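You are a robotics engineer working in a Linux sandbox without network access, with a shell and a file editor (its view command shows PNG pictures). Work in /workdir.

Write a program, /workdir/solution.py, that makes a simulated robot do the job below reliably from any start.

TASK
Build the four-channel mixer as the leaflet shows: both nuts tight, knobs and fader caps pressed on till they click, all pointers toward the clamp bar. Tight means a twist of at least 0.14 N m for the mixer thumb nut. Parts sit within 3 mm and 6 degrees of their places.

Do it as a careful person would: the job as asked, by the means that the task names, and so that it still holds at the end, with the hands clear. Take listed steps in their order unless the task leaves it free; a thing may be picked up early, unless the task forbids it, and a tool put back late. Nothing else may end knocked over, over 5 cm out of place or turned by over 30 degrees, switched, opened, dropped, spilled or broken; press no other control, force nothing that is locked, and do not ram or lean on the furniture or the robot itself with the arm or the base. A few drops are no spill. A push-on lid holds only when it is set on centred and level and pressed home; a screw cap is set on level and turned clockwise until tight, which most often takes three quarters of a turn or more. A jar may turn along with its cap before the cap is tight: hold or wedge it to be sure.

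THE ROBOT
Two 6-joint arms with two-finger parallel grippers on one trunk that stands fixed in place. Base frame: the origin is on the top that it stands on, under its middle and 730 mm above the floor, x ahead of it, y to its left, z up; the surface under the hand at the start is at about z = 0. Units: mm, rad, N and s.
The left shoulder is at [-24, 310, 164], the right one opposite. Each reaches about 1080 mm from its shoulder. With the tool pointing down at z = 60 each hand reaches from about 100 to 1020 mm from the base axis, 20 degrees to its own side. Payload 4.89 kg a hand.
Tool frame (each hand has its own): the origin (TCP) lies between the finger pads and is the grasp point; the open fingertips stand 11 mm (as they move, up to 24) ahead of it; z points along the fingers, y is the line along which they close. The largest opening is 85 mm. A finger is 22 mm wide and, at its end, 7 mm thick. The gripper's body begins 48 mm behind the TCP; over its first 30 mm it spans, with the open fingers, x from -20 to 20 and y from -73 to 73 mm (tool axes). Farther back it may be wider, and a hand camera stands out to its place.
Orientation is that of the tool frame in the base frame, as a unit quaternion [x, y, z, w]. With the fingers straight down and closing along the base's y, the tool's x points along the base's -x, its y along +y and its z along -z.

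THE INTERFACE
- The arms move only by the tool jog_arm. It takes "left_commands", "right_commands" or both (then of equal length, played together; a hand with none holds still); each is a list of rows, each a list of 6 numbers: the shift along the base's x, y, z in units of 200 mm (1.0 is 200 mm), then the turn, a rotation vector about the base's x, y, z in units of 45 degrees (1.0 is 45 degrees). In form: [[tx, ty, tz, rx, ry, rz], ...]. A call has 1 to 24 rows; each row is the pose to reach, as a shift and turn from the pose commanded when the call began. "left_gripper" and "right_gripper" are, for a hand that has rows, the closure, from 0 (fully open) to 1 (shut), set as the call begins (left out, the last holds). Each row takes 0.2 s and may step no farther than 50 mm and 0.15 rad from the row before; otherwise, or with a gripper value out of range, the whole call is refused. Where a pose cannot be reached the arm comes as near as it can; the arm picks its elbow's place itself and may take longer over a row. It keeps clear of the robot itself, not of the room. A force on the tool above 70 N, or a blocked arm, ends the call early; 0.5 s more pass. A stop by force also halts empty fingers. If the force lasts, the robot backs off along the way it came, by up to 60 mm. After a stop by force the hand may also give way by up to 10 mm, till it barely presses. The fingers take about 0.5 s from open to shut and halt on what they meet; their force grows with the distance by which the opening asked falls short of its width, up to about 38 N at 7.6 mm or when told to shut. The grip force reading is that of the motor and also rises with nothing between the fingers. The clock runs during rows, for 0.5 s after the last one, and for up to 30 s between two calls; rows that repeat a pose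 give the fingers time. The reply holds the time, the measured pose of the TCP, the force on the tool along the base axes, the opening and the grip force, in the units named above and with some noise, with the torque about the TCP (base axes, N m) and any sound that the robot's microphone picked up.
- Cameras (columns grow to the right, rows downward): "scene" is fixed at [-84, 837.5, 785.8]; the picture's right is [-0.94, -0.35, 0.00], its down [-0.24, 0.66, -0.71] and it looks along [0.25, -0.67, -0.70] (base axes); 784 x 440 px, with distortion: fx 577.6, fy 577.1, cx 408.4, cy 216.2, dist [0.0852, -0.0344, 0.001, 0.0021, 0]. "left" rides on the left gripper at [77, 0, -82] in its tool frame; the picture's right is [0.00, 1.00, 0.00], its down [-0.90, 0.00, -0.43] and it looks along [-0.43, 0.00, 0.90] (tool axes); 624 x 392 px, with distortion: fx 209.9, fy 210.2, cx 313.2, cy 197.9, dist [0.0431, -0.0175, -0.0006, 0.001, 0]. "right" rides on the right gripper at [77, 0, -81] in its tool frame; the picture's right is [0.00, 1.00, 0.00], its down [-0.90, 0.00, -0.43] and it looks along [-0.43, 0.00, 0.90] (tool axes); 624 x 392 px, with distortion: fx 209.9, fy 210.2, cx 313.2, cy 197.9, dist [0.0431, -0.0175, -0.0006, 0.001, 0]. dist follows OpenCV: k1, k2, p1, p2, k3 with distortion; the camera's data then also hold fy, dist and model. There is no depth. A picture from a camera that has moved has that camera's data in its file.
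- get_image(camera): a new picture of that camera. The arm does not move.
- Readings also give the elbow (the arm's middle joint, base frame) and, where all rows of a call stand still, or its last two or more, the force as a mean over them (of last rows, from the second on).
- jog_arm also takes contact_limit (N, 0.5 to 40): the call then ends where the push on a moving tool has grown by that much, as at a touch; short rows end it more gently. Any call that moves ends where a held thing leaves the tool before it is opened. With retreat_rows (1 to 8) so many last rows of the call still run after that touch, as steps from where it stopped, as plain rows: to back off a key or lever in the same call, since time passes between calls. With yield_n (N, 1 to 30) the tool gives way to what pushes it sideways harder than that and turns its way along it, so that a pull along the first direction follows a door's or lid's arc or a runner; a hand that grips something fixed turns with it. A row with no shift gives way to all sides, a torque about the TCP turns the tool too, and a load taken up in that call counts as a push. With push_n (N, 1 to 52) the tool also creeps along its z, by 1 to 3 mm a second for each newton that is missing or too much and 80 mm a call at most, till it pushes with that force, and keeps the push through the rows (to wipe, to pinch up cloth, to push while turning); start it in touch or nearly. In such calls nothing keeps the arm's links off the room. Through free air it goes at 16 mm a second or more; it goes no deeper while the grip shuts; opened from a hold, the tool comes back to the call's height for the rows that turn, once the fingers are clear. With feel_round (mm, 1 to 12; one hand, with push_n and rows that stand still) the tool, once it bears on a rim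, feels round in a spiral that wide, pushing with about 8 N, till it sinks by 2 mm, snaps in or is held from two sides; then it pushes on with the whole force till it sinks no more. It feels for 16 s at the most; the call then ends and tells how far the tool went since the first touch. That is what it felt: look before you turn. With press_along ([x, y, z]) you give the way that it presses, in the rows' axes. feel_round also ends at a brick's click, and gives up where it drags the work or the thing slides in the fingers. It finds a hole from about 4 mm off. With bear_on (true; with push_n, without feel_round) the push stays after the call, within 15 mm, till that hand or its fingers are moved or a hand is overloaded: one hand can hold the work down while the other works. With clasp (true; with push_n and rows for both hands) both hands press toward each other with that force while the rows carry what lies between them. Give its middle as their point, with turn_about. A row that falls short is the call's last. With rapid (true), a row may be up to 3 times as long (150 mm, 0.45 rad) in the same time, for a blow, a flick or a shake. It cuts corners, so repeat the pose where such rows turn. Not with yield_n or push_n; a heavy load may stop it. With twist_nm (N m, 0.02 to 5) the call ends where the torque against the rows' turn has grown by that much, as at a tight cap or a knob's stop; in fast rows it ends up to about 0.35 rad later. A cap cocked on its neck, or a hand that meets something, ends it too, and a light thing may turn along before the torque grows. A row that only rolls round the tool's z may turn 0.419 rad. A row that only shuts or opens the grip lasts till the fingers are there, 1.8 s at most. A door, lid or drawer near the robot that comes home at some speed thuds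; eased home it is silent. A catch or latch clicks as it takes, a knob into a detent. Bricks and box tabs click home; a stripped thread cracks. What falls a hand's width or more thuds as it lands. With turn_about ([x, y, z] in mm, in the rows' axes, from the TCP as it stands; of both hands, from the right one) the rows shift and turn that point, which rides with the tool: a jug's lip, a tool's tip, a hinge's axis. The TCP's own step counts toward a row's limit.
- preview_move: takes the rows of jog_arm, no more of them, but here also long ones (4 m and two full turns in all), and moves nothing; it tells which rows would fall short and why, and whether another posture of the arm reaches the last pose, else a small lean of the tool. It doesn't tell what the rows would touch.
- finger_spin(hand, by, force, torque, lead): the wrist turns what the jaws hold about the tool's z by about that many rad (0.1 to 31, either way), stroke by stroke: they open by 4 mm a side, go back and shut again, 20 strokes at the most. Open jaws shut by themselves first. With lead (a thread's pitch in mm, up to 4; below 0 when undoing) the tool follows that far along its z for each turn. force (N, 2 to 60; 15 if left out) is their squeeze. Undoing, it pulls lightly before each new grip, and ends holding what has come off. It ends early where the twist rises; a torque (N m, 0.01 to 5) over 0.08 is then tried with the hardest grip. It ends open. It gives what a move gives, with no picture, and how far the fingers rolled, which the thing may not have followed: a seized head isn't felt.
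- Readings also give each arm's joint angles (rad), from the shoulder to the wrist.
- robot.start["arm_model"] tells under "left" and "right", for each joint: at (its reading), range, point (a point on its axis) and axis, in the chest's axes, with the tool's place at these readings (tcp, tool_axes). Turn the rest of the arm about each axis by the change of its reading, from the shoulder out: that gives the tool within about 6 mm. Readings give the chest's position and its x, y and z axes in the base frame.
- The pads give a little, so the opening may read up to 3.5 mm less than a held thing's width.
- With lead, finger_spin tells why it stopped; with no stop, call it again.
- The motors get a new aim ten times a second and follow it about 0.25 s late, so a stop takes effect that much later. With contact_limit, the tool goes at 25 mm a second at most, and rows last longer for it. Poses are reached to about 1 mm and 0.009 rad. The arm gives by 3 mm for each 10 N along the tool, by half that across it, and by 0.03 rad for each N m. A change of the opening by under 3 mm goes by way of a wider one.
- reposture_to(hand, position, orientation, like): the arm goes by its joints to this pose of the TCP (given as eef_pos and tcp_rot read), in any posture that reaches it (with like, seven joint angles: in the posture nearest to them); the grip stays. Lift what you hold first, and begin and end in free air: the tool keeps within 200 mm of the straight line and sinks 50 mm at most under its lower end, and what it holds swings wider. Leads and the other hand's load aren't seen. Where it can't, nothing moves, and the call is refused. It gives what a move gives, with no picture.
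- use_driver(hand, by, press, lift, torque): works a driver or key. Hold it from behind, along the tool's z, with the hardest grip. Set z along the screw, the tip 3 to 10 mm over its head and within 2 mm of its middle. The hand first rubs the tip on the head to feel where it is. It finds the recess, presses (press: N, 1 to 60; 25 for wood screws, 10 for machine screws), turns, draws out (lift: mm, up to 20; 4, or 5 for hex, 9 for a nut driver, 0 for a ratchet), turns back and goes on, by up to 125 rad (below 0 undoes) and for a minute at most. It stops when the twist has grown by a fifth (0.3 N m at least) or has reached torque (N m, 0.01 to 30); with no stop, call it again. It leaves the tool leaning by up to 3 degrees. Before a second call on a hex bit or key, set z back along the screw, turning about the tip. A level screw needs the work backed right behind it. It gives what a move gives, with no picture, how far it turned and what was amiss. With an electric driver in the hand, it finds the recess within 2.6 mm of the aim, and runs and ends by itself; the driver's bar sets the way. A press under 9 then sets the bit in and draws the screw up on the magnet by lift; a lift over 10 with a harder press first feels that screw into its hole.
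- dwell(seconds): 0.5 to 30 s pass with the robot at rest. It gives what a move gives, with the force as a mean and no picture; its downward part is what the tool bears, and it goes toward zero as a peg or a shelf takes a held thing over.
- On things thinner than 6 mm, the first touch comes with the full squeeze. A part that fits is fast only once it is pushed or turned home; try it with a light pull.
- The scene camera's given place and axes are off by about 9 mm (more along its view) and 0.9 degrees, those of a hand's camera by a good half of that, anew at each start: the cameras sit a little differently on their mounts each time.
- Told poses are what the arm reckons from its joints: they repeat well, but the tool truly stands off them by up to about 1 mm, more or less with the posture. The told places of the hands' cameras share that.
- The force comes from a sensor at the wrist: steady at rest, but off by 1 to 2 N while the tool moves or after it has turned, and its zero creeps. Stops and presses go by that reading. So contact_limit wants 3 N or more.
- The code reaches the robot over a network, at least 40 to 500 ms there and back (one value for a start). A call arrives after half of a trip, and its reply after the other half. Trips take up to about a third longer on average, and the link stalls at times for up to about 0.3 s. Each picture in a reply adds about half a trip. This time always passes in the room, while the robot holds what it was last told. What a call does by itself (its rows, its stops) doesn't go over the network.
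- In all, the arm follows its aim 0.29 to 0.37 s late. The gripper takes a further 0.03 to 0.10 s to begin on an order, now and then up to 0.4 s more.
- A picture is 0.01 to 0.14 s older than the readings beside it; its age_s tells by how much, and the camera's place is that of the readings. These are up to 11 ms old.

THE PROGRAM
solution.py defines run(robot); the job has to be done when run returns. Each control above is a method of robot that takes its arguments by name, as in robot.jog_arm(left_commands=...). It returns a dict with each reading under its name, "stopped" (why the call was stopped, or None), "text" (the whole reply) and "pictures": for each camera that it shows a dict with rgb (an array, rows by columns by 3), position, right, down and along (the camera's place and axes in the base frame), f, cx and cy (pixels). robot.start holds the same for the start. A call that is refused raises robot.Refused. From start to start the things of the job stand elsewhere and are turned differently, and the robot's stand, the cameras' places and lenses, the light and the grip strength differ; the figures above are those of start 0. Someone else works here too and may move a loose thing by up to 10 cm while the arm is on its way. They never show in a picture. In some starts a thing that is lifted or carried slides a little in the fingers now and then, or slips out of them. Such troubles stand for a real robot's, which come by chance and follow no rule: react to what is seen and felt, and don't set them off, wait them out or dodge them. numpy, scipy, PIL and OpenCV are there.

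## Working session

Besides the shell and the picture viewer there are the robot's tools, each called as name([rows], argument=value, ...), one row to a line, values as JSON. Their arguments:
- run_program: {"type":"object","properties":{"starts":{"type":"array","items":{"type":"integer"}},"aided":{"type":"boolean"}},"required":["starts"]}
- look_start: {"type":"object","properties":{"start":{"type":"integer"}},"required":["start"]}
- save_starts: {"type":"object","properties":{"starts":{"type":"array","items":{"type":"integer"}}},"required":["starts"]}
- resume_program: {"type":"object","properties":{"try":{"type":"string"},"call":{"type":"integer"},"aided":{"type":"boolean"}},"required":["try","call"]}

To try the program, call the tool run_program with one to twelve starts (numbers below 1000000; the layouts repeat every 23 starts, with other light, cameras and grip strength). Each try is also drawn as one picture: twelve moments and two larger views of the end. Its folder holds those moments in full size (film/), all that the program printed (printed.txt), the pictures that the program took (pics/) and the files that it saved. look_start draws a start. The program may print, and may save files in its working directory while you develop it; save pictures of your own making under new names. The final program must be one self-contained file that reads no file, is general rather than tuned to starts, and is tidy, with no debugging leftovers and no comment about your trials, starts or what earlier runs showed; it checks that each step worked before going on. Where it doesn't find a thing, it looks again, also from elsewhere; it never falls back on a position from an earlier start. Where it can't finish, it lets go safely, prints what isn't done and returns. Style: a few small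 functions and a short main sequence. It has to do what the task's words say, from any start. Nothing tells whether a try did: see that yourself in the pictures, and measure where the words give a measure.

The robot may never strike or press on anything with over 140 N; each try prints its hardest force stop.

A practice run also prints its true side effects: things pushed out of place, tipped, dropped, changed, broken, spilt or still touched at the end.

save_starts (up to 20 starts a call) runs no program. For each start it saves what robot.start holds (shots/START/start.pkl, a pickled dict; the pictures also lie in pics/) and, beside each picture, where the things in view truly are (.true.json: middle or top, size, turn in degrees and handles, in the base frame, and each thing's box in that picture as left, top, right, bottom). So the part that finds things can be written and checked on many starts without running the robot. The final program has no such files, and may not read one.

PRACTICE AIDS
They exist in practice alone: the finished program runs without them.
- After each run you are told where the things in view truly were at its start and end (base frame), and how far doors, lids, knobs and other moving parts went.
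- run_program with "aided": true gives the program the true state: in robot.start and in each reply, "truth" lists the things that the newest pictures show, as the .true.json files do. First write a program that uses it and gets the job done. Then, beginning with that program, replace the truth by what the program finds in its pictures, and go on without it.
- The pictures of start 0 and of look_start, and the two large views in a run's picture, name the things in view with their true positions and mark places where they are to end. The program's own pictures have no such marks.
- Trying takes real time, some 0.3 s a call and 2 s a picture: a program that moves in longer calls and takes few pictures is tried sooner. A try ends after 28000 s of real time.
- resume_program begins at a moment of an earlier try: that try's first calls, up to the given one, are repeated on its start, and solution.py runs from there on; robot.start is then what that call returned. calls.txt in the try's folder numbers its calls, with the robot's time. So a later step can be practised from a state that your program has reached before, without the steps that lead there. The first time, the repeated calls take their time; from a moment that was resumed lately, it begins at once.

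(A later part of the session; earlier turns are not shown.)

```bash
cd /workdir && cat src/00_head.py src/10_geom.py src/20_shapes.py src/30_vision.py
```

```text
"""Builds the four-channel mixer: strips, clamp bar, nuts, knobs, fader caps.

Parts are found with the hand cameras by fitting the edges of simple solid models.
Poses are 4 x 4 matrices in the base frame; units are mm, rad and N.
"""
from collections import Counter, namedtuple
from contextlib import suppress
from copy import copy
from functools import lru_cache
from itertools import chain, islice, permutations, product, takewhile

import cv2
import numpy as np
from numpy import pi, radians
from numpy.linalg import inv, norm
from scipy.spatial.transform import Rotation


# ---------------------------------------------------------------- poses

def shift(x=0.0, y=0.0, z=0.0):
    pose = np.eye(4)
    pose[:3, 3] = x, y, z
    return pose


def turn(x=0.0, y=0.0, z=0.0):
    pose = np.eye(4)
    pose[:3, :3] = cv2.Rodrigues(np.array([x, y, z], float))[0]
    return pose


def at(pose):
    return pose[..., :3, 3]


def rotvec(pose):
    return Rotation.from_matrix(pose[..., :3, :3]).as_rotvec()


def apply(poses, points):
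    return points @ np.swapaxes(poses[..., :3, :3], -1, -2) + poses[..., None, :3, 3]


def unit(vectors):
    return vectors / (norm(vectors, axis=-1, keepdims=True) + 1e-9)


def dot(a, b):
    return np.einsum("...i,...i", a, b)


def wrap(angle):
    return (angle + pi) % (2 * pi) - pi


def close(a, b, length, angle):
    return norm(at(a) - at(b)) < length and norm(rotvec(a @ inv(b))) < angle


def tilt(pose):
    """Rotation vector that takes the vertical to the pose's z axis."""
    x, y, z = pose[:3, 2]
    return np.arctan2(np.hypot(x, y), z) * unit(np.array([-y, x, 0]))


def heading(pose):
    level = turn(*-tilt(pose)) @ pose
    return np.arctan2(level[1, 0], level[0, 0])


DOWN = turn(y=pi)


# ---------------------------------------------------------------- shapes

Block = namedtuple("Block", "centre half colour sides taper", defaults=(4, 1))  # an upright box or drum; if flat, a print


def box(x0, x1, y0, y1, z0, z1, colour=None):
    low, high = np.array([x0, y0, z0]), np.array([x1, y1, z1])
    return Block((low + high) / 2, abs(high - low) / 2, colour)


def drum(x, y, radius, z0, z1, colour=None, sides=24, taper=1):
    return box(x - radius, x + radius, y - radius, y + radius, z0, z1, colour)._replace(sides=sides, taper=taper)


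def distance(block, points):
    """Signed distance of points from a block."""
    local = points - block.centre
    over = abs(local) - block.half
    if block.sides > 4:
        over = np.stack([np.hypot(local[..., 0], local[..., 1]) - block.half[0], over[..., 2]], -1)
    return norm(np.maximum(over, 0), axis=-1) + np.minimum(over.max(-1), 0)


def outline(block):
    """Corners of a block's ground plan, anticlockwise, about its centre."""
    angles = (np.arange(block.sides) + 0.5) * 2 * pi / block.sides
    return np.c_[np.cos(angles), np.sin(angles), 0 * angles] * block.half * (2 ** 0.5 if block.sides == 4 else 1)


def block_edges(block):
    """Each edge as: start, end, the normals of its two faces, the way out of the block."""
    ring, up = outline(block), np.array([0, 0, 1.0])
    foot, top = block.centre - block.half * up + ring, block.centre + block.half * up + ring * block.taper
    walls = unit(np.cross(ring - np.roll(ring, 1, 0), up))
    for i, wall in enumerate(walls):
        if block.half[2] == 0:
            facing = up if block.centre[2] > -4 else -up
            yield top[i - 1], top[i], facing, facing, wall
        else:
            yield top[i - 1], top[i], up, wall, wall + up
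            yield foot[i - 1], foot[i], -up, wall, wall - up
            yield foot[i - 1], top[i - 1], walls[i - 1], wall, wall + walls[i - 1]


class Shape:
    """Blocks, and points along their edges for matching against pictures; no edge counts for more than the longest length."""

    def __init__(self, blocks, spacing, longest=np.inf):
        self.blocks = blocks
        self.solids = [b for b in blocks if b.half[2] > 0]
        self.corners = np.vstack([b.centre + outline(b) + [0, 0, s * b.half[2]] for b in self.solids for s in (-1, 1)])
        rows, weights = [], []
        for block in (b for b in blocks if b.colour):
            for a, b, *rest in block_edges(block):
                count = max(1, round(norm(b - a) / spacing))
                rows += [(a + (b - a) * (i + 0.5) / count, (b - a) / count, *rest, TINTS[block.colour]) for i in range(count)]
                weights += [min(1, longest / norm(b - a))] * count
        self.points, self.steps, self.face_a, self.face_b, self.outward, self.tints = np.array(rows).transpose(1, 0, 2)
        bend = dot(self.face_a, self.face_b)
        self.smooth, self.printed = abs(bend - 0.85) < 0.14, bend > 0.99
        self.weights = np.array(weights) * (1 + self.printed)

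    def showing(self, eyes):
        """Which edge points face these eyes, and which of them bound their block in the picture."""
        a, b = (eyes @ face.T > dot(face, self.points) for face in (self.face_a, self.face_b))
        return (a ^ b) | (a & ~self.smooth), (a ^ b) | self.printed


def hidden(solids, eye, points):
    """Which points lie behind one of the solids; a solid is a pose and blocks."""
    covered = np.zeros(len(points), bool)
    for pose, blocks in solids:
        local = apply(inv(pose), np.r_[[eye], points])
        rays = local[0] - local[1:] + 1e-9
        for block in blocks:
            start, half = local[1:] - block.centre, block.half * ((0.93, 0.93, 1) if block.sides > 4 else 1) - 0.1
            ends = np.stack([(-half - start) / rays, (half - start) / rays])
            enter, leave = ends.min(0), ends.max(0)
            if block.sides > 4:
                a, b = dot(rays[:, :2], rays[:, :2]), dot(rays[:, :2], start[:, :2])
                root = np.sqrt(np.maximum(b * b - a * (dot(start[:, :2], start[:, :2]) - half[0] ** 2), 0))
                enter[:, :2], leave[:, :2] = ((-b - root) / a)[:, None], ((root - b) / a)[:, None]
            covered |= np.maximum(enter.max(1), 0) < np.minimum(leave.min(1), 1)
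    return covered


# How each colour differs from what lies round it, as weights on the logarithms of red, green and blue.
TINTS = {"red": (1, -1, 0), "yellow": (0, 1, -1), "green": (-1, 1, 0), "blue": (-1, 0, 1), "brass": (0, 1, -1),
         "white": (0.4, 0.3, 0.3), "dark": (-0.4, -0.4, -0.2), "any": (0, 0, 0)}
CHANNELS = {"red": 57, "yellow": 19, "green": -19, "blue": -57}
STUDS = [(60, -96.5), (60, 96.5)]
SHAFTS, FADER, FACE = (32, -1), -36, 54
PITCH, THREAD = 0.8, 43  # of the studs: mm a turn, and rad that run a nut down with some to spare

# The case, from its middle at the height of the strips' faces; x points to the back.
CASE_FRAME = ([box(-74, 74, -77.5, 77.5, -45, -3)] + [box(-74, 74, s * 77.5, s * 111, -45, 0) for s in (-1, 1)]
              + [box(-73.5, -67.6, y - 16, y + 16, -3, -3, colour) for colour, y in CHANNELS.items()])
SLOTS = {colour: box(-52.4, 52.4, y - 15.5, y + 15.5, -3, -3, "dark") for colour, y in CHANNELS.items()}


def strip_blocks(colour):
    """A channel strip, from the middle of its face."""
    return ([box(-67, 67, -18.5, 18.5, -3, 0, "any"), box(-52, 52, -15, 15, -34, -3, "any"), box(-65, -57, -7, 7, 0, 18, colour),
             box(-67, -53, -18.5, 18.5, 0, 0, colour), box(49.5, 67, -18.5, 18.5, 0, 0, colour), box(-51.5, -21, -1.4, 1.4, 0, 0, "dark"),
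             box(FADER - 3, FADER + 3, -1, 1, 0, 9)]
            + [block for x in SHAFTS for block in (drum(x, 0, 8, 0, 0, colour, 16), drum(x, 0, 3, 0, 10))])


def knob_blocks(colour):
    return [drum(0, 0, 8, -8.5, 8.2, colour, taper=0.94), drum(0, 0, 3.3, -8.5, -8.5, "dark", 12),
            box(0.7, 7.5, -0.85, 0.85, 8.7, 8.7, "dark" if colour == "yellow" else "white")]


BAR_BLOCKS = [box(-7.85, 7.85, -110, 110, -5, 5, "any")] + [drum(0, y, 3.5, z, z, "dark", 12) for _, y in STUDS for z in (-5, 5)]
NUT_BLOCKS = [drum(0, 0, 10.9, -3, 7, "brass"), drum(0, 0, 5.5, -7, -3, "any")] + [drum(0, 0, 2.7, z, z, "dark", 12) for z in (-7, 7)]
CAP_BLOCKS = [box(-9.8, 9.8, -5.8, 5.8, -7, 7, "any"), box(-0.7, 0.7, -5.8, 5.8, 7, 7, "dark"), box(-3, 3, -1.2, 1.2, -7, -7, "dark")]
CASE_HULL = [box(-76, 76, -112, 112, -45, 0)] + [drum(x, y, 2.5, 0, 17) for x, y in STUDS]
SHUT_PADS = [box(-8.7, 8.7, s * 0.5, s * 6, -11.7, 24.3, "any") for s in (-1, 1)]

# The workplace, in the bench frame: origin on the table under the board's middle, x toward the wall.
TABLE, BOARD = box(-350, 222, -600, 600, -40, 0), box(-101, 101, -400, 400, 0, 9, "any")
ROOM = [(shift(), [TABLE, BOARD, box(222, 400, -560, 900, -40, 2000), drum(190, -462, 16, 160, 2000),
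                   box(-60, 400, 598, 900, -40, 2000), box(178, 222, 45, 478, 0, 300)]),
        (shift(111) @ turn(y=radians(13)), [box(0, 60, 45, 478, 0, 312)])]
# The robot's own fixed parts: the mast, its bracket and the arms' feet.
TRUNK = [(shift(), [drum(0, 0, 50, 0, 80), box(-110, 82, -24, 24, 80, 122), drum(60, 420, 76, 0, 100), drum(60, -420, 76, 0, 100)]),
         (shift(z=110) @ turn(y=-0.13), [drum(0, 0, 28, 0, 800)])]


# ---------------------------------------------------------------- vision

def nudge(change):
    return shift(*change[:3]) @ turn(*change[3:6])


# Where the hand cameras are said to sit in their tool frames.
CAMERAS = {side: shift(76.9, 0, z) @ turn(y=radians(-25.49)) @ turn(z=pi / 2) for side, z in (("left", -81.8), ("right", -81.0))}


class View:
    """One picture of a hand camera."""

    def __init__(self, picture, side, mount, gap):
        self.told = shift(*picture["position"])
        self.told[:3, :3] = Rotation.from_matrix(np.c_[picture["right"], picture["down"], picture["along"]]).as_matrix()
        self.lens = np.array([[picture["f"], 0, picture["cx"]], [0, picture["fy"], picture["cy"]], [0, 0, 1]])
        self.distortion = np.array(picture["dist"], float)
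        self.rgb = cv2.GaussianBlur(np.float32(picture["rgb"]), (0, 0), 0.6)
        self.logs = np.log(self.rgb + 8)
        dx, dy = self.slopes = [cv2.Scharr(self.logs, -1, k, 1 - k) / 32 for k in (1, 0)]
        xx, xy, yy = (cv2.GaussianBlur(dot(a, b), (0, 0), 1.3) for a, b in ((dx, dx), (dx, dy), (dy, dy)))
        self.grain = np.dstack([yy - xx, -2 * xy]) / (xx + yy + 0.006)[..., None]  # the edges' direction, as a doubled angle
        self.tool, self.gap, self.covers = self.told @ inv(CAMERAS[side]), gap, []
        self.correct(mount)

    def correct(self, mount):
        """Applies the camera's mounting error and masks the fingers."""
        self.pose, self.spotted = self.told @ mount, {}
        self.free = np.ones(self.rgb.shape[:2], np.float32)
        for corners in finger_hulls(self.gap):
            cv2.fillConvexPoly(self.free, cv2.convexHull(np.int32(self.pixels(apply(inv(self.pose) @ self.tool, corners)))), 0)

    def pixels(self, points):
        """Where points in the camera's frame show."""
        k1, k2, p1, p2, _ = self.distortion
        a, b = np.moveaxis(points[..., :2] / np.maximum(points[..., 2:], 1), -1, 0)
        r = np.minimum(a * a + b * b, 3.6)
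        grow = 1 + k1 * r + k2 * r * r
        u, v = a * grow + 2 * p1 * a * b + p2 * (r + 2 * a * a), b * grow + p1 * (r + 2 * b * b) + 2 * p2 * a * b
        return np.stack([u * self.lens[0, 0] + self.lens[0, 2], v * self.lens[1, 1] + self.lens[1, 2]], -1)

    def rays(self, pixels):
        flat = cv2.undistortPoints(np.float64(pixels).reshape(-1, 1, 2), self.lens, self.distortion)[:, 0]
        return unit(np.c_[flat, np.ones(len(flat))] @ self.pose[:3, :3].T)

    def among(self, solids):
        """The same view, allowing for what these solids hide."""
        view = copy(self)
        view.covers = solids
        return view

    def shows(self, point):
        local = apply(inv(self.pose), point[None])
        inside = local[0, 2] > 0.5 * norm(local[0, :2]) and sample(self.free, self.pixels(local)[None])[0, 0] > 0.99
        return inside and not hidden(self.covers, at(self.pose), point[None])[0]

    def rate(self, shape, poses):
        """Roughly, for many poses at once: the length of edge that the picture bears out, and the length in view."""
        relative = np.float32(inv(self.pose) @ poses)
        showing, bounding = shape.showing(at(inv(relative)))
        here, ahead = (self.pixels(apply(relative, np.float32(shape.points + s * shape.steps))) for s in (0, 1))
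        u, v = np.moveaxis(ahead - here, -1, 0)
        length, grain = np.hypot(u, v) + 1e-6, sample(self.grain, here)
        normals = np.cross(shape.steps, shape.outward)
        sense = np.sign(at(inv(relative)) @ normals.T - dot(normals, shape.points))
        drop = sense * (u * dot(sample(self.slopes[1], here), shape.tints) - v * dot(sample(self.slopes[0], here), shape.tints)) / length
        borne = (grain[..., 0] * (u * u - v * v) + grain[..., 1] * 2 * u * v) / length
        borne *= np.where(bounding & shape.tints.any(1), np.clip(drop / 0.04, 0, 1), 1)
        weight = showing * sample(self.free, here) * shape.weights
        return (weight * borne).sum(1), (weight * length).sum(1)

    def spots(self, colour):
        """Strength and ray of each roundish patch of this colour that has about the size of a knob, or if dark of a hole."""
        if colour not in self.spotted:
            grid = np.dstack([*np.meshgrid(np.arange(-90, 600, 2.0), at(self.pose)[1] + np.arange(-400, 400, 2.0)), np.full((400, 345), 10)])
            local, size = apply(inv(self.pose), grid), 6 if colour == "dark" else 16
            pixels = np.float32(self.pixels(local))
            level = cv2.remap(likeness(self.logs, colour), pixels, None, cv2.INTER_LINEAR, borderMode=cv2.BORDER_REPLICATE)
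            level = cv2.GaussianBlur(level, (0, 0), size / 5)
            xx, xy, yy = (cv2.Sobel(level, -1, 2 - k, k) for k in range(3))
            level = -((xx + yy) / 2 + np.hypot((xx - yy) / 2, xy)) * (size / 6) ** 2 * (sample(self.free, pixels) > 0.99) * (local[..., 2] > 1)
            peaks = (level == cv2.dilate(level, np.ones((7, 7)))) & (level > 0.08)
            self.spotted[colour] = list(zip(level[peaks], unit(grid[peaks] - at(self.pose))))
        return self.spotted[colour]

    def match(self, shape, relative, reach):
        """Pairs the visible edge points with the picture's edges within reach (pixels) across them."""
        pose = self.pose @ relative
        keep, bounding = shape.showing(at(inv(relative)))
        keep &= sample(self.free, self.pixels(apply(relative, shape.points))[None])[0] > 0.99
        keep[keep] = ~hidden([(pose, shape.solids)] + self.covers, at(self.pose), apply(pose, shape.points[keep]))
        if keep.sum() < 4:
            return None
        points = shape.points[keep]
        here, ahead, outside = self.pixels(apply(relative, points + 0.1 * np.stack([0 * points, shape.steps[keep], shape.outward[keep]])))
        along = unit(ahead - here)
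        across = along[:, ::-1] * [1, -1]
        across *= np.sign(dot(across, outside - here))[:, None]
        offsets = np.arange(-reach - 1.5, reach + 1.6, 0.5)
        line = here[:, None] + offsets[:, None] * across[:, None]
        left, middle, right = (sample(self.rgb, line + s * along[:, None]) for s in (-0.7, 0, 0.7))
        profile = (left + middle + right) / 3
        slope = norm(profile[:, 2:] - profile[:, :-2], axis=2)
        before, peak, after = slope[:, 1:-3], slope[:, 2:-2], slope[:, 3:-1]
        tints = (shape.tints * bounding[:, None])[keep][:, None]
        drop = dot(np.log((profile[:, :-6] + 8) / (profile[:, 6:] + 8)), tints) - 0.04 * tints.any(2)
        askew = norm(right - left, axis=2)[:, 3:-3]
        strength = peak ** 2 / (peak ** 2 + askew ** 2 + (2 + 0.025 * norm(profile[:, 3:-3], axis=2)) ** 2)
        strength *= (peak > before) & (peak >= after) & (drop >= 0)
        pick = np.arange(len(points)), (strength * np.exp(-(offsets[3:-3] / reach) ** 2)).argmax(1)
        offset = (offsets[3:-3] + np.clip(0.25 * (after - before) / (abs(2 * peak - before - after) + 1e-6), -0.25, 0.25))[pick]
        return Match(points, here + offset[:, None] * across, across, strength[pick], 10 * norm(ahead - here, axis=1) * shape.weights[keep], offset)


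Match = namedtuple("Match", "points found across strength length offset")


def sample(image, pixels):
    return cv2.remap(image, np.float32(pixels), None, cv2.INTER_LINEAR)


def likeness(logs, colour):
    """How well logarithmic colours pass for the named one."""
    r, g, b = np.moveaxis(logs, -1, 0)
    if colour in ("white", "dark"):
        return np.minimum(r, b) if colour == "white" else -g
    lead = {"red": r - np.maximum(g, b) - abs(g - b) - 0.2, "green": g - np.maximum(r, b) - 0.05, "blue": b - np.maximum(r, g) - 0.1}
    return np.maximum(lead.get(colour, np.minimum(r, g) - b - 0.15), 0)


def adjust(terms, spread, reaches, change=None):
    """The change, expected within spread, that lays shapes on the pictures' edges.

    Each term is a view, a shape and a function of the view and the change that gives the shape's pose in the camera's frame.
    """
    spread = np.array(spread, float)
    change = np.zeros(len(spread)) if change is None else change
    for reach in reaches:
        pairs = [(view, match, place) for view, shape, place in terms if (match := view.match(shape, place(view, change), reach))]
        if not pairs:
            break

        def misses(trial):
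            return np.concatenate([dot(m.found - v.pixels(apply(place(v, trial), m.points)), m.across) for v, m, place in pairs])

        miss, step = misses(change), 0 * change
        slopes = np.array([miss - misses(change + small) for small in np.eye(len(change)) * 1e-4]).T / 1e-4
        trust = np.concatenate([m.strength * np.minimum(m.length, 3) for _, m, _ in pairs])
        for scale in (reach, reach / 2, reach / 4):
            weighted = slopes.T * trust / (1 + ((miss - slopes @ step) / scale) ** 2)
            step = np.linalg.solve(weighted @ slopes + np.diag(spread ** -2), weighted @ miss - change / spread ** 2)
        change = change + step
    return change


def agreement(shape, pose, views):
    """The share of the shape's visible edges that the pictures show."""
    matches = [match for view in views if (match := view.match(shape, inv(view.pose) @ pose, 2))]
    length = sum(m.length.sum() for m in matches)
    return sum((m.length * m.strength * np.exp(-(m.offset / 1.3) ** 2)).sum() for m in matches) / (length + 20)


def rating(shape, poses, views):
    borne, length = np.sum([view.rate(shape, poses) for view in views], 0)
    return borne / (length + 0.5 * length.max() + 20)


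def climb(shape, pose, views, spread, axes=np.eye(4)):
    """Random search near a pose, within spread along and about the axes, for one that the pictures bear out better."""
    random = np.random.default_rng(0)
    for scale in (1, 0.7, 0.5, 0.3):
        changes = (random.normal(size=(40 * np.count_nonzero(spread), 6)) * spread * scale).reshape(-1, 2, 3) @ axes[:3, :3].T
        poses = np.repeat(pose[None], len(changes) + 1, 0)
        poses[1:, :3, 3] += changes[:, 0]
        poses[1:, :3, :3] = Rotation.from_rotvec(changes[:, 1]).as_matrix() @ pose[:3, :3]
        pose = poses[rating(shape, poses, views).argmax()]
    return pose


def fit(shape, pose, views, spread, axes=np.eye(4)):
    """The pose near the given one, within spread along and about the axes, that matches the pictures."""
    centred = shift(*at(pose) - at(axes)) @ axes
    rest = inv(centred) @ pose
    terms = [(view, shape, lambda v, change: inv(v.pose) @ centred @ nudge(change) @ rest) for view in views]
    return centred @ nudge(adjust(terms, np.add(spread, 1e-4), (4, 3, 2, 2))) @ rest


def along_pointer(view, pose):
    """A knob's pose, turned a little to lie exactly along the pointer that the view shows on its top."""
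    xs, ys, line = np.linspace(1.2, 6.8, 12), np.linspace(-2.3, 2.3, 23), np.eye(4)
    grid = np.dstack([*np.meshgrid(xs, ys), np.full((23, 12), 8.7)])
    for _ in range(4):
        patch = sample(view.rgb, view.pixels(apply(inv(view.pose) @ pose @ line, grid)))
        patch = patch - np.linspace(patch[0], patch[-1], 23)
        ink = np.maximum(patch @ patch.sum((0, 1)), 1e-3) ** 2
        slope, offset = np.polyfit(xs, ys @ ink / ink.sum(0), 1)
        line = line @ shift(y=offset) @ turn(z=slope)
    return pose @ turn(z=heading(line)) if abs(heading(line)) < 0.15 else pose
```

```bash
cd /workdir && cat src/40_arm.py src/50_kinds.py src/60_scene.py
```

```text
# ---------------------------------------------------------------- arm geometry

UPPER_ARM, FOREARM, SHOULDER_OFFSET, WRIST_OFFSET, WRIST_LINK, HAND = 425, 392, 138, 134, 100, 242


def tip_reach(gap):
    """How far the fingertips stand ahead of the TCP at this opening."""
    return 11 + 57.15 * (np.sqrt(1 - (gap / 114.3 - 0.088) ** 2) - 0.755)


def finger_points(gap):
    """Points on the fingers' surfaces, as balls (x, y, z, radius) in the tool frame."""
    tip = tip_reach(gap)
    return np.array([(x, side * (gap / 2 + out), tip - back, 0) for side in (-1, 1) for x in (-11, -4, 4, 11)
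                     for out, back in ((0, 0), (7, 0), (10, 10), (13, 20), (15, 32))])


def finger_hulls(gap):
    """Corner points of the pads and of the finger links, which hide what is behind them from the hand's camera."""
    tip, inner = tip_reach(gap), gap / 2
    pad = [(11.5, inner - 0.5, tip + 1), (11.5, inner + 9, tip + 1), (11.5, inner - 0.5, tip - 40), (11.5, inner + 15, tip - 25)]
    link = [(21, inner + 1, tip - 38), (21, inner + 15, tip - 37), (15, inner + 32, tip - 45), (12, 72, -62), (21, 6, -62)]
    return [np.array([(a * x, side * y, z) for x, y, z in part for a in (-1, 1)]) for part in (pad, link) for side in (-1, 1)]


def hand_balls(gap):
    """Balls round the finger links, the gripper's body and the camera."""
    tip = tip_reach(gap)
    half = [(gap / 2 + 10, tip - 46, 14), (gap / 2 + 21, tip - 53, 12), (gap / 4 + 36, tip / 2 - 64, 16), (50, -72, 18), (14, -80, 30)]
    body = [(0, 0, -z, 40) for z in (110, 140, 170)] + [(0, 0, -z, 44) for z in (205, 240, 260)]
    return np.array([(0, s * y, z, r) for y, z, r in half for s in (-1, 1)] + body + [(84, 0, -95, 27), (52, 0, -108, 16)])


def posture(foot, poses):
    """For each tool pose: balls round the arm's near links, round its wrist, and about how many mm the joints have to spare."""
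    side, up, axis = -np.sign(foot[1]), np.array([0, 0, 1.0]), poses[:, :3, 2]
    wrist = at(poses) - HAND * axis - foot
    span = np.hypot(wrist[:, 0], wrist[:, 1])
    azimuth = np.arctan2(wrist[:, 1], wrist[:, 0]) - side * np.arcsin(np.minimum(WRIST_OFFSET / span, 1))
    ahead = np.c_[np.cos(azimuth), np.sin(azimuth), 0 * azimuth]
    left = np.cross(up, ahead)
    link, inward = unit(np.cross(axis, left)), side * left
    joint = wrist - WRIST_LINK * link - WRIST_OFFSET * inward
    length = norm(joint, axis=1)
    bend = np.arccos(np.clip((UPPER_ARM ** 2 + length ** 2 - FOREARM ** 2) / (2 * UPPER_ARM * length), -1, 1))
    rise = np.arctan2(joint[:, 2], dot(joint, ahead)) + bend
    elbow = UPPER_ARM * (np.cos(rise)[:, None] * ahead + np.sin(rise)[:, None] * up)
    roll = np.arccos(np.clip(-dot(poses[:, :3, 0], link), -1, 1))
    spare = np.min([span - WRIST_OFFSET - 40, length - 160, 790 - length, 200 * (radians(169) - roll), 300 * (0.92 - abs(dot(axis, left)))], 0)

    def beads(a, b, radius, count):
        return [np.c_[foot + a + (b - a) * f, np.full(len(poses), radius)] for f in np.linspace(0, 1, count)]

    out = SHOULDER_OFFSET * inward
    near = beads(0 * out, out, 64, 4) + beads(out, elbow + out, 54, 9) + beads(elbow + out, elbow, 62, 3) + beads(elbow, 0.8 * joint + 0.2 * elbow, 44, 6)
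    far = beads(joint, wrist - WRIST_LINK * link, 47, 4) + beads(wrist - 1.15 * WRIST_LINK * link, wrist - 50 * link, 45, 2)
    return np.stack(near, 1), np.stack(far, 1), spare


def carried(poses, balls):
    return np.concatenate([apply(poses, balls[:, :3]), np.broadcast_to(balls[:, 3:], (len(poses), len(balls), 1))], 2)


def room_between(a, b):
    """Least gap between two sets of balls, per pose."""
    squared = dot(a[..., :3], a[..., :3])[:, :, None] + dot(b[..., :3], b[..., :3])[:, None] - 2 * a[..., :3] @ np.swapaxes(b[..., :3], 1, 2)
    return (np.sqrt(abs(squared)) - a[:, :, None, 3] - b[:, None, :, 3]).min((1, 2))


def room_around(balls, solids):
    """Least gap between balls and solids, per pose, up to 50 mm."""
    least = np.full(len(balls), 50.0)
    for pose, blocks in solids if len(balls) else []:
        local = apply(inv(pose), balls[..., :3])
        low, high = (local - balls[..., 3:]).min((0, 1)), (local + balls[..., 3:]).max((0, 1))
        for block in blocks:
            if (np.maximum(low - block.centre, block.centre - high) - block.half).max() < 50:
                least = np.minimum(least, (distance(block, local) - balls[..., 3]).min(1))
    return least


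def as_balls(points, radius=0):
    return np.c_[points, np.full(len(points), radius)]


# ---------------------------------------------------------------- the parts

# A place to grip a part: the fingers close along the frame's y, and their tips go by depth past its origin, or up to spare less.
# Handles that cost nothing serve for building the part in.
Handle = namedtuple("Handle", "frame width depth spare cost")
# A way to lie: the turns that it allows, how freely a pose is fitted, and by how much it must beat lying upright.
Rest = namedtuple("Rest", "turns spread handicap")
Step = namedtuple("Step", "kind place")


class Kind:
    """A sort of part. Anchors are its patches of colour; from rise above its place it is lowered, and let go at drop."""

    def __init__(self, name, blocks, colour, anchors, tipped, leaning, handles, rise, drop=0, symmetry=1):
        self.name, self.colour, self.anchors, self.handles, self.rise, self.drop = name, colour, np.array(anchors, float), handles, rise, drop
        self.radius, self.round, self.long = max(blocks[0].half), blocks[0].sides > 4, max(blocks[0].half) > 20
        self.shape, self.sketch = Shape(blocks, 1 + self.radius / 60, 45), Shape(blocks, 2.5 + self.radius / 14, 45)
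        self.balls = as_balls(self.sketch.points[~self.sketch.printed][::1 + 3 * self.round])
        self.twins = np.array(spins(symmetry))
        self.level = np.array([2.5, 2.5, 0, 0, 0, 2.5 / self.radius])
        free = self.level + np.r_[0, 0, 2.5, [min(0.2, 400 / self.radius ** 2)] * 2, 0]
        self.rests = [Rest(np.array([yaw @ attitude for attitude in group for yaw in spins(int(16 + self.radius))]), spread, handicap)
                      for groups, spread, handicap in (([[np.eye(4)]], self.level, 0), (tipped, self.level, 0.03), (leaning, free, 0.05))
                      for group in groups] + [Rest(np.empty((0, 4, 4)), free, 0.1)] * int(self.long)  # a long part may lie anyhow
        self.sideways = [rest for rest in self.rests[1:1 + len(tipped)] if rest.turns[0, 2, 2] > -0.5]


def spins(count, phase=0.0):
    return [turn(z=2 * pi * (k + phase) / count) for k in range(count)]


def rolled(*angles, faces=(np.eye(4),)):
    return [turn(x=angle) @ face for angle in angles for face in faces]


QUARTER, ENDWAYS, KNOB_FLATS = turn(z=pi / 2), turn(x=pi / 2), spins(8, 0.5)
STRIPS = {colour: Kind(f"{colour} strip", strip_blocks(colour), colour, [(32, 0, 0), (-1, 0, 0), (-61, 0, 9)],
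                       tipped=[rolled(1.46, -1.46)], leaning=[rolled(0.1, -0.1, faces=[QUARTER]), rolled(0.33, -0.33)],
                       handles=[Handle(shift(x), 37, 5.5, 1.5, abs(x) / 25) for x in (0, -20, 20, -40, 40)]
                       + [Handle(shift(-61, 0, 9) @ QUARTER, 8, 2, 4.5, 3), Handle(shift(-18, 0, -17) @ ENDWAYS, 34, 4, 4.5, 3)],
                       rise=43, drop=6) for colour in CHANNELS}
BAR = Kind("clamp bar", BAR_BLOCKS, "dark", [(0, y, 5) for _, y in STUDS], tipped=[], leaning=[rolled(0.06, -0.06)],
           handles=[Handle(shift(y=y) @ QUARTER, 16, 2.5, 3, abs(y) / 25) for y in (0, -25, 25, -50, 50)], rise=28, symmetry=2)
NUT = Kind("thumb nut", NUT_BLOCKS, "yellow", [(0, 0, 2)],
           tipped=[rolled(pi / 2, faces=spins(12)[:6]), rolled(pi)], leaning=[rolled(0.3), rolled(0.8)],
           handles=[Handle(flat, 21.3, 3, 4.5, 0) for flat in spins(12)[:6]] + [Handle(ENDWAYS, 14, 4, 4.5, 1)], rise=19, symmetry=36)
KNOBS = {colour: Kind(f"{colour} knob", knob_blocks(colour), colour, [(0, 0, 0)],
                      tipped=[rolled(pi / 2, faces=KNOB_FLATS), rolled(pi)], leaning=[rolled(0.6, faces=KNOB_FLATS)],
                      handles=[Handle(flat, 15.2, 2, 4.5, 0) for flat in KNOB_FLATS[:4]] + [Handle(KNOB_FLATS[0] @ ENDWAYS, 17, 3, 4.5, 1)],
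                      rise=20) for colour in CHANNELS}
CAP = Kind("fader cap", CAP_BLOCKS, "white", [(0, 0, 7), (0, 6, 0), (0, -6, 0)],
           tipped=[rolled(pi / 2, -pi / 2), rolled(pi / 2, faces=[QUARTER]), rolled(pi)], leaning=[rolled(0.6) + rolled(0.45, faces=[QUARTER])],
           handles=[Handle(np.eye(4), 12, 2, 4.5, 0), Handle(QUARTER, 20, 2, 3, 0.3), Handle(ENDWAYS, 14, 2, 3, 1)], rise=19, symmetry=2)

# The leaflet's steps, with each part's place in the case's frame.
STEPS = ([Step(STRIPS[colour], shift(0, y)) for colour, y in CHANNELS.items()] + [Step(BAR, shift(STUDS[0][0], 0, 5))]
         + [Step(NUT, shift(x, y, 17)) for x, y in STUDS]
         + [Step(KNOBS[colour], shift(x, y, 9)) for colour, y in CHANNELS.items() for x in SHAFTS]
         + [Step(CAP, shift(FADER, y, 8)) for y in CHANNELS.values()])


# ---------------------------------------------------------------- finding the parts

SURE, LIKELY, GONE = 0.55, 0.35, 0.22  # shares of a part's edges that the pictures show
CLOSE = 230  # range of a close view


def on_ray(view, ray, heights):
    return at(view.pose) + np.outer(np.subtract(heights, at(view.pose)[2]), ray / ray[2])


def meets(view, ray, solids):
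    return room_around(as_balls(on_ray(view, ray, np.arange(0, 110, 3)), 3)[None], solids)[0] < 0


def spans(kind, view, ray):
    """Poses of a long part, lying anyhow, that have one patch of colour on this ray and another on a second patch."""
    eye, firsts, poses = at(view.pose), on_ray(view, ray, np.arange(8, 110, 7)), [np.empty((0, 4, 4))]
    others = sorted((spot for spot in view.spots(kind.colour) if 0.04 < norm(spot[1] - ray) < kind.radius / 90), key=lambda spot: -spot[0])
    for (a, b), (_, other), first, sign in product(permutations(kind.anchors, 2), others[:5], firsts, (1, -1)):
        nearest = eye + dot(first - eye, other) * other
        if (square := dot(b - a, b - a) - dot(nearest - first, nearest - first)) > -4 * norm(b - a):
            way = unit(nearest + sign * np.sqrt(max(square, 0)) * other - first)
            if abs(way[2]) < 0.75:
                along = turn(*unit(np.cross(b - a, way)) * np.arccos(dot(unit(b - a), way))) @ shift(*-a)
                poses.append([shift(*first) @ turn(*way * angle) @ along for angle in np.arange(24) * pi / 12])
    poses = np.concatenate(poses)
    return poses[(dot(eye - at(poses), poses[:, :3, 2]) > 0) & (apply(poses, kind.shape.corners)[..., 2] > -6).all(1)]


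class Part:
    """A loose part, with the views that show it where it lies."""

    def __init__(self, kind, pose, rest=None, views=(), score=1.0):
        self.kind, self.pose, self.rest, self.views, self.score = kind, pose, rest or kind.rests[0], list(views), score
        self.studied = False

    def refined(self):
        """The part as it fits its views best, whichever way it is turned."""
        kind, rest, views = self.kind, self.rest, self.views
        poses = np.r_[[self.pose], shift(*at(self.pose)) @ rest.turns]
        pose = fit(kind.shape, poses[rating(kind.sketch, poses, views).argmax()], views, rest.spread)
        return Part(kind, pose, rest, views, agreement(kind.shape, pose, views) - rest.handicap)

    @property
    def solid(self):
        return self.pose, self.kind.shape.solids


class Scene:
    """What is known of the workplace."""

    def __init__(self):
        self.bench = self.case = None
        self.loose, self.built, self.doubts, self.flaws = [], [], [], []

    def fixtures(self):
        return TRUNK + ([] if self.bench is None else [(self.bench @ pose, blocks) for pose, blocks in ROOM] + [(self.case, CASE_HULL)])

    def mounted(self):
        return [Part(step.kind, self.case @ step.place) for step in self.built]

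    def things(self, but=None, near=None):
        return [p.solid for p in self.loose + self.mounted() if p is not but and (near is None or norm(at(p.pose) - near) < 90 + p.kind.radius)]

    def solids(self, but=None, near=None):
        return self.fixtures() + self.things(but, near)

    def floor(self, points):
        """Height of the table, the board or the case under each point."""
        height = np.full(points.shape[:-1], -999.0)
        for pose, block in ((self.bench, TABLE), (self.bench, BOARD), (self.case, CASE_HULL[0])):
            over = (abs(apply(inv(pose), points) - block.centre) < block.half)[..., :2].all(-1)
            height[over] = at(pose)[2] + block.centre[2] + block.half[2]
        return height

    def ground(self, kind, poses, beyond):
        """For each pose of a part: the heights of the floor so far beyond its corners."""
        return self.floor(apply(poses, kind.shape.corners + beyond * unit(kind.shape.corners)))

    def assembly(self, spacing=3):
        """The case with what has been built into it."""
        slots = [slot for colour, slot in SLOTS.items() if all(step.kind is not STRIPS[colour] for step in self.built)]
        parts = [block._replace(centre=block.centre + at(step.place)) for step in self.built for block in step.kind.shape.blocks]
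        return Shape(CASE_FRAME + slots + parts, spacing)

    def follow_case(self, view, held=()):
        """Measures anew where the case stands; tells whether the view shows it."""
        shape, views, spread = self.assembly(), [view.among(list(held))], np.array([3, 3, 0, 0, 0, 0.03])
        case = fit(shape, self.case, views, spread)
        if agreement(shape, case, views) < SURE:
            case = fit(shape, climb(self.assembly(10), case, views, 3 * spread), views, spread)
        if agreement(shape, case, views) < LIKELY:
            return False
        self.case = case
        return True

    def guesses(self, kind, rest, view, ray):
        """Poses that rest in this way, leaning only where the ground steps up, and have a patch of colour about on the ray."""
        random = np.random.default_rng(0)
        poses = np.repeat(rest.turns, max(len(kind.anchors), 200 // len(rest.turns)), 0)
        anchors = apply(poses, kind.anchors)[np.arange(len(poses)), np.arange(len(poses)) % len(kind.anchors)]
        corners = apply(poses, kind.shape.corners)
        lowest = corners[..., 2:] < corners[..., 2:].min(1, keepdims=True) + 0.5
        feet, kept = (corners * lowest).sum(1) / lowest.sum(1), []
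        for height in (0, 9, FACE):
            poses[:, :3, 3] = on_ray(view, ray, height + (anchors - feet)[:, 2]) - anchors
            poses[:, :2, 3] += random.normal(0, 16 / kind.radius, (len(poses), 2))
            borne = self.ground(kind, poses, 4).max(1) > height + 1 if rest.spread[3] and height < FACE else True
            kept.append(poses[borne & (abs(self.floor(at(poses) + feet) - height) < 3)])
        poses = np.concatenate(kept)
        return poses[room_around(as_balls(at(poses), 3)[:, None], self.solids(near=on_ray(view, ray, [20])[0])) > 0]

    def explain(self, kinds, view, ray, views):
        """The part that best accounts for a patch of colour on this ray, or None."""
        options, parts = [], []
        for kind in kinds:
            for rest in kind.rests:
                poses = self.guesses(kind, rest, view, ray) if len(rest.turns) else spans(kind, view, ray)
                poses = poses[at(poses)[:, 2] < self.ground(kind, poses, 0).max(1) + 15 - kind.shape.corners[:, 2].min()]
                if len(poses):
                    poses = poses[np.argsort(-rating(kind.sketch, poses, [view]))[:40]]
                    seen = self.witnesses(views, at(poses[0])) or [view]
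                    ratings = rating(kind.sketch, poses, seen)
                    options.append((ratings.max() - rest.handicap / 2, kind, rest, poses[ratings.argmax()], seen))
        for promise, kind, rest, pose, seen in sorted(options, key=lambda option: -option[0])[:5]:
            if parts or promise > 0.11:
                parts.append(Part(kind, climb(kind.sketch, pose, seen, rest.spread), rest, seen).refined())
        return max(parts, key=lambda part: part.score, default=None)

    def witnesses(self, views, point):
        """The three nearest views that show a point."""
        views = sorted(views, key=lambda view: norm(at(view.pose) - point))
        clear = (view for view in views if view.among(self.solids(near=point)).shows(point + [0, 0, 5]))
        return [view.among([(self.case, CASE_HULL[:1])] + self.things(near=point)) for view in islice(clear, 3)]

    def missing(self):
        return Counter(step.kind for step in STEPS) - Counter(item.kind for item in self.built + self.loose)

    def known(self):
        """The parts that a loose one could be taken for."""
        return self.loose + [part for part in self.mounted() if not part.kind.long]

    def admit(self, part):
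        if self.missing()[part.kind] and room_around(as_balls([at(part.pose)], 5)[None], [other.solid for other in self.known()])[0] > 0:
            self.loose.append(part)

    def leads(self, views, colour):
        """Views and rays of the patches worth a closer look: strong ones first, those on the case or on other parts last."""
        found, busy = [], [(self.case, CASE_HULL[:1])] + self.things()
        for view in views:
            for strength, ray in view.spots(colour):
                low = on_ray(view, ray, [20])
                if self.floor(low)[0] > -10 and not hidden(self.fixtures()[:-1], at(view.pose), low)[0]:
                    found.append((strength - 9 * meets(view, ray, busy), view, ray))
        return [lead[1:] for lead in sorted(found, key=lambda lead: -lead[0])]

    def search(self, views, earlier=(), enough=LIKELY):
        """Looks in these views for the parts whose places aren't known; earlier views help to tell how they lie."""
        for colour in ("blue", "green", "red", "yellow", "dark", "white"):
            doubtful = []
            for view, ray in self.leads(views, colour)[:150] if any(kind.colour == colour for kind in self.missing()) else []:
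                known = self.known() + [part for part in doubtful if part.score > 0.45]
                if not meets(view, ray, [part.solid for part in known if part.kind.colour == colour]):
                    if part := self.explain([kind for kind in self.missing() if kind.colour == colour], view, ray, [*views, *earlier]):
                        (self.admit if part.score > SURE else doubtful.append)(part)
            for part in doubtful:
                part.score -= 0.1 * (at(part.pose)[2] > FACE)
            for part in sorted(doubtful, key=lambda part: -part.score):
                if part.score > enough:
                    self.admit(part)
                else:
                    self.doubts.append(Part(part.kind, part.pose, score=part.score))

    def likeliest_doubts(self, kind):
        """Gives, and forgets, the few best sightings of this kind that were too faint to be believed."""
        for _ in range(3):
            if part := max((part for part in self.doubts if part.kind is kind and part.score > GONE), key=lambda part: part.score, default=None):
                self.doubts = [other for other in self.doubts if other.kind is not kind or norm(at(other.pose) - at(part.pose)) > 20]
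                yield part

    def still_there(self, part, view):
        """How well a new view shows a part where it was; 1 if it doesn't show that place closely."""
        view, shape = view.among(self.solids(part, at(part.pose))), part.kind.shape
        if norm(at(view.pose) - at(part.pose)) > CLOSE + 30 or not view.shows(at(part.pose) + [0, 0, 5]):
            return 1
        return agreement(shape, fit(shape, part.pose, [view], part.kind.level), [view])

    def review(self, view, part):
        """Checks the parts in a close view and measures the given one anew; gives it, or None if it is gone."""
        self.loose.remove(part)
        views = [view] + (part.views if self.still_there(part, view) > GONE else [])
        self.loose = [other for other in self.loose if self.still_there(other, view) > GONE]
        same = Part(part.kind, part.pose, part.rest, self.witnesses(views, at(part.pose)) or [view]).refined()
        found = self.explain([part.kind], view, unit(apply(part.pose, part.kind.anchors)[0] - at(view.pose)), views)
        found = found if found and found.score > same.score + 0.02 else same
        if found.score > LIKELY:
            found.studied = part.studied and len(views) > 1
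            self.admit(found)
        self.search([view], enough=0.45)
        return found if found in self.loose else None
```

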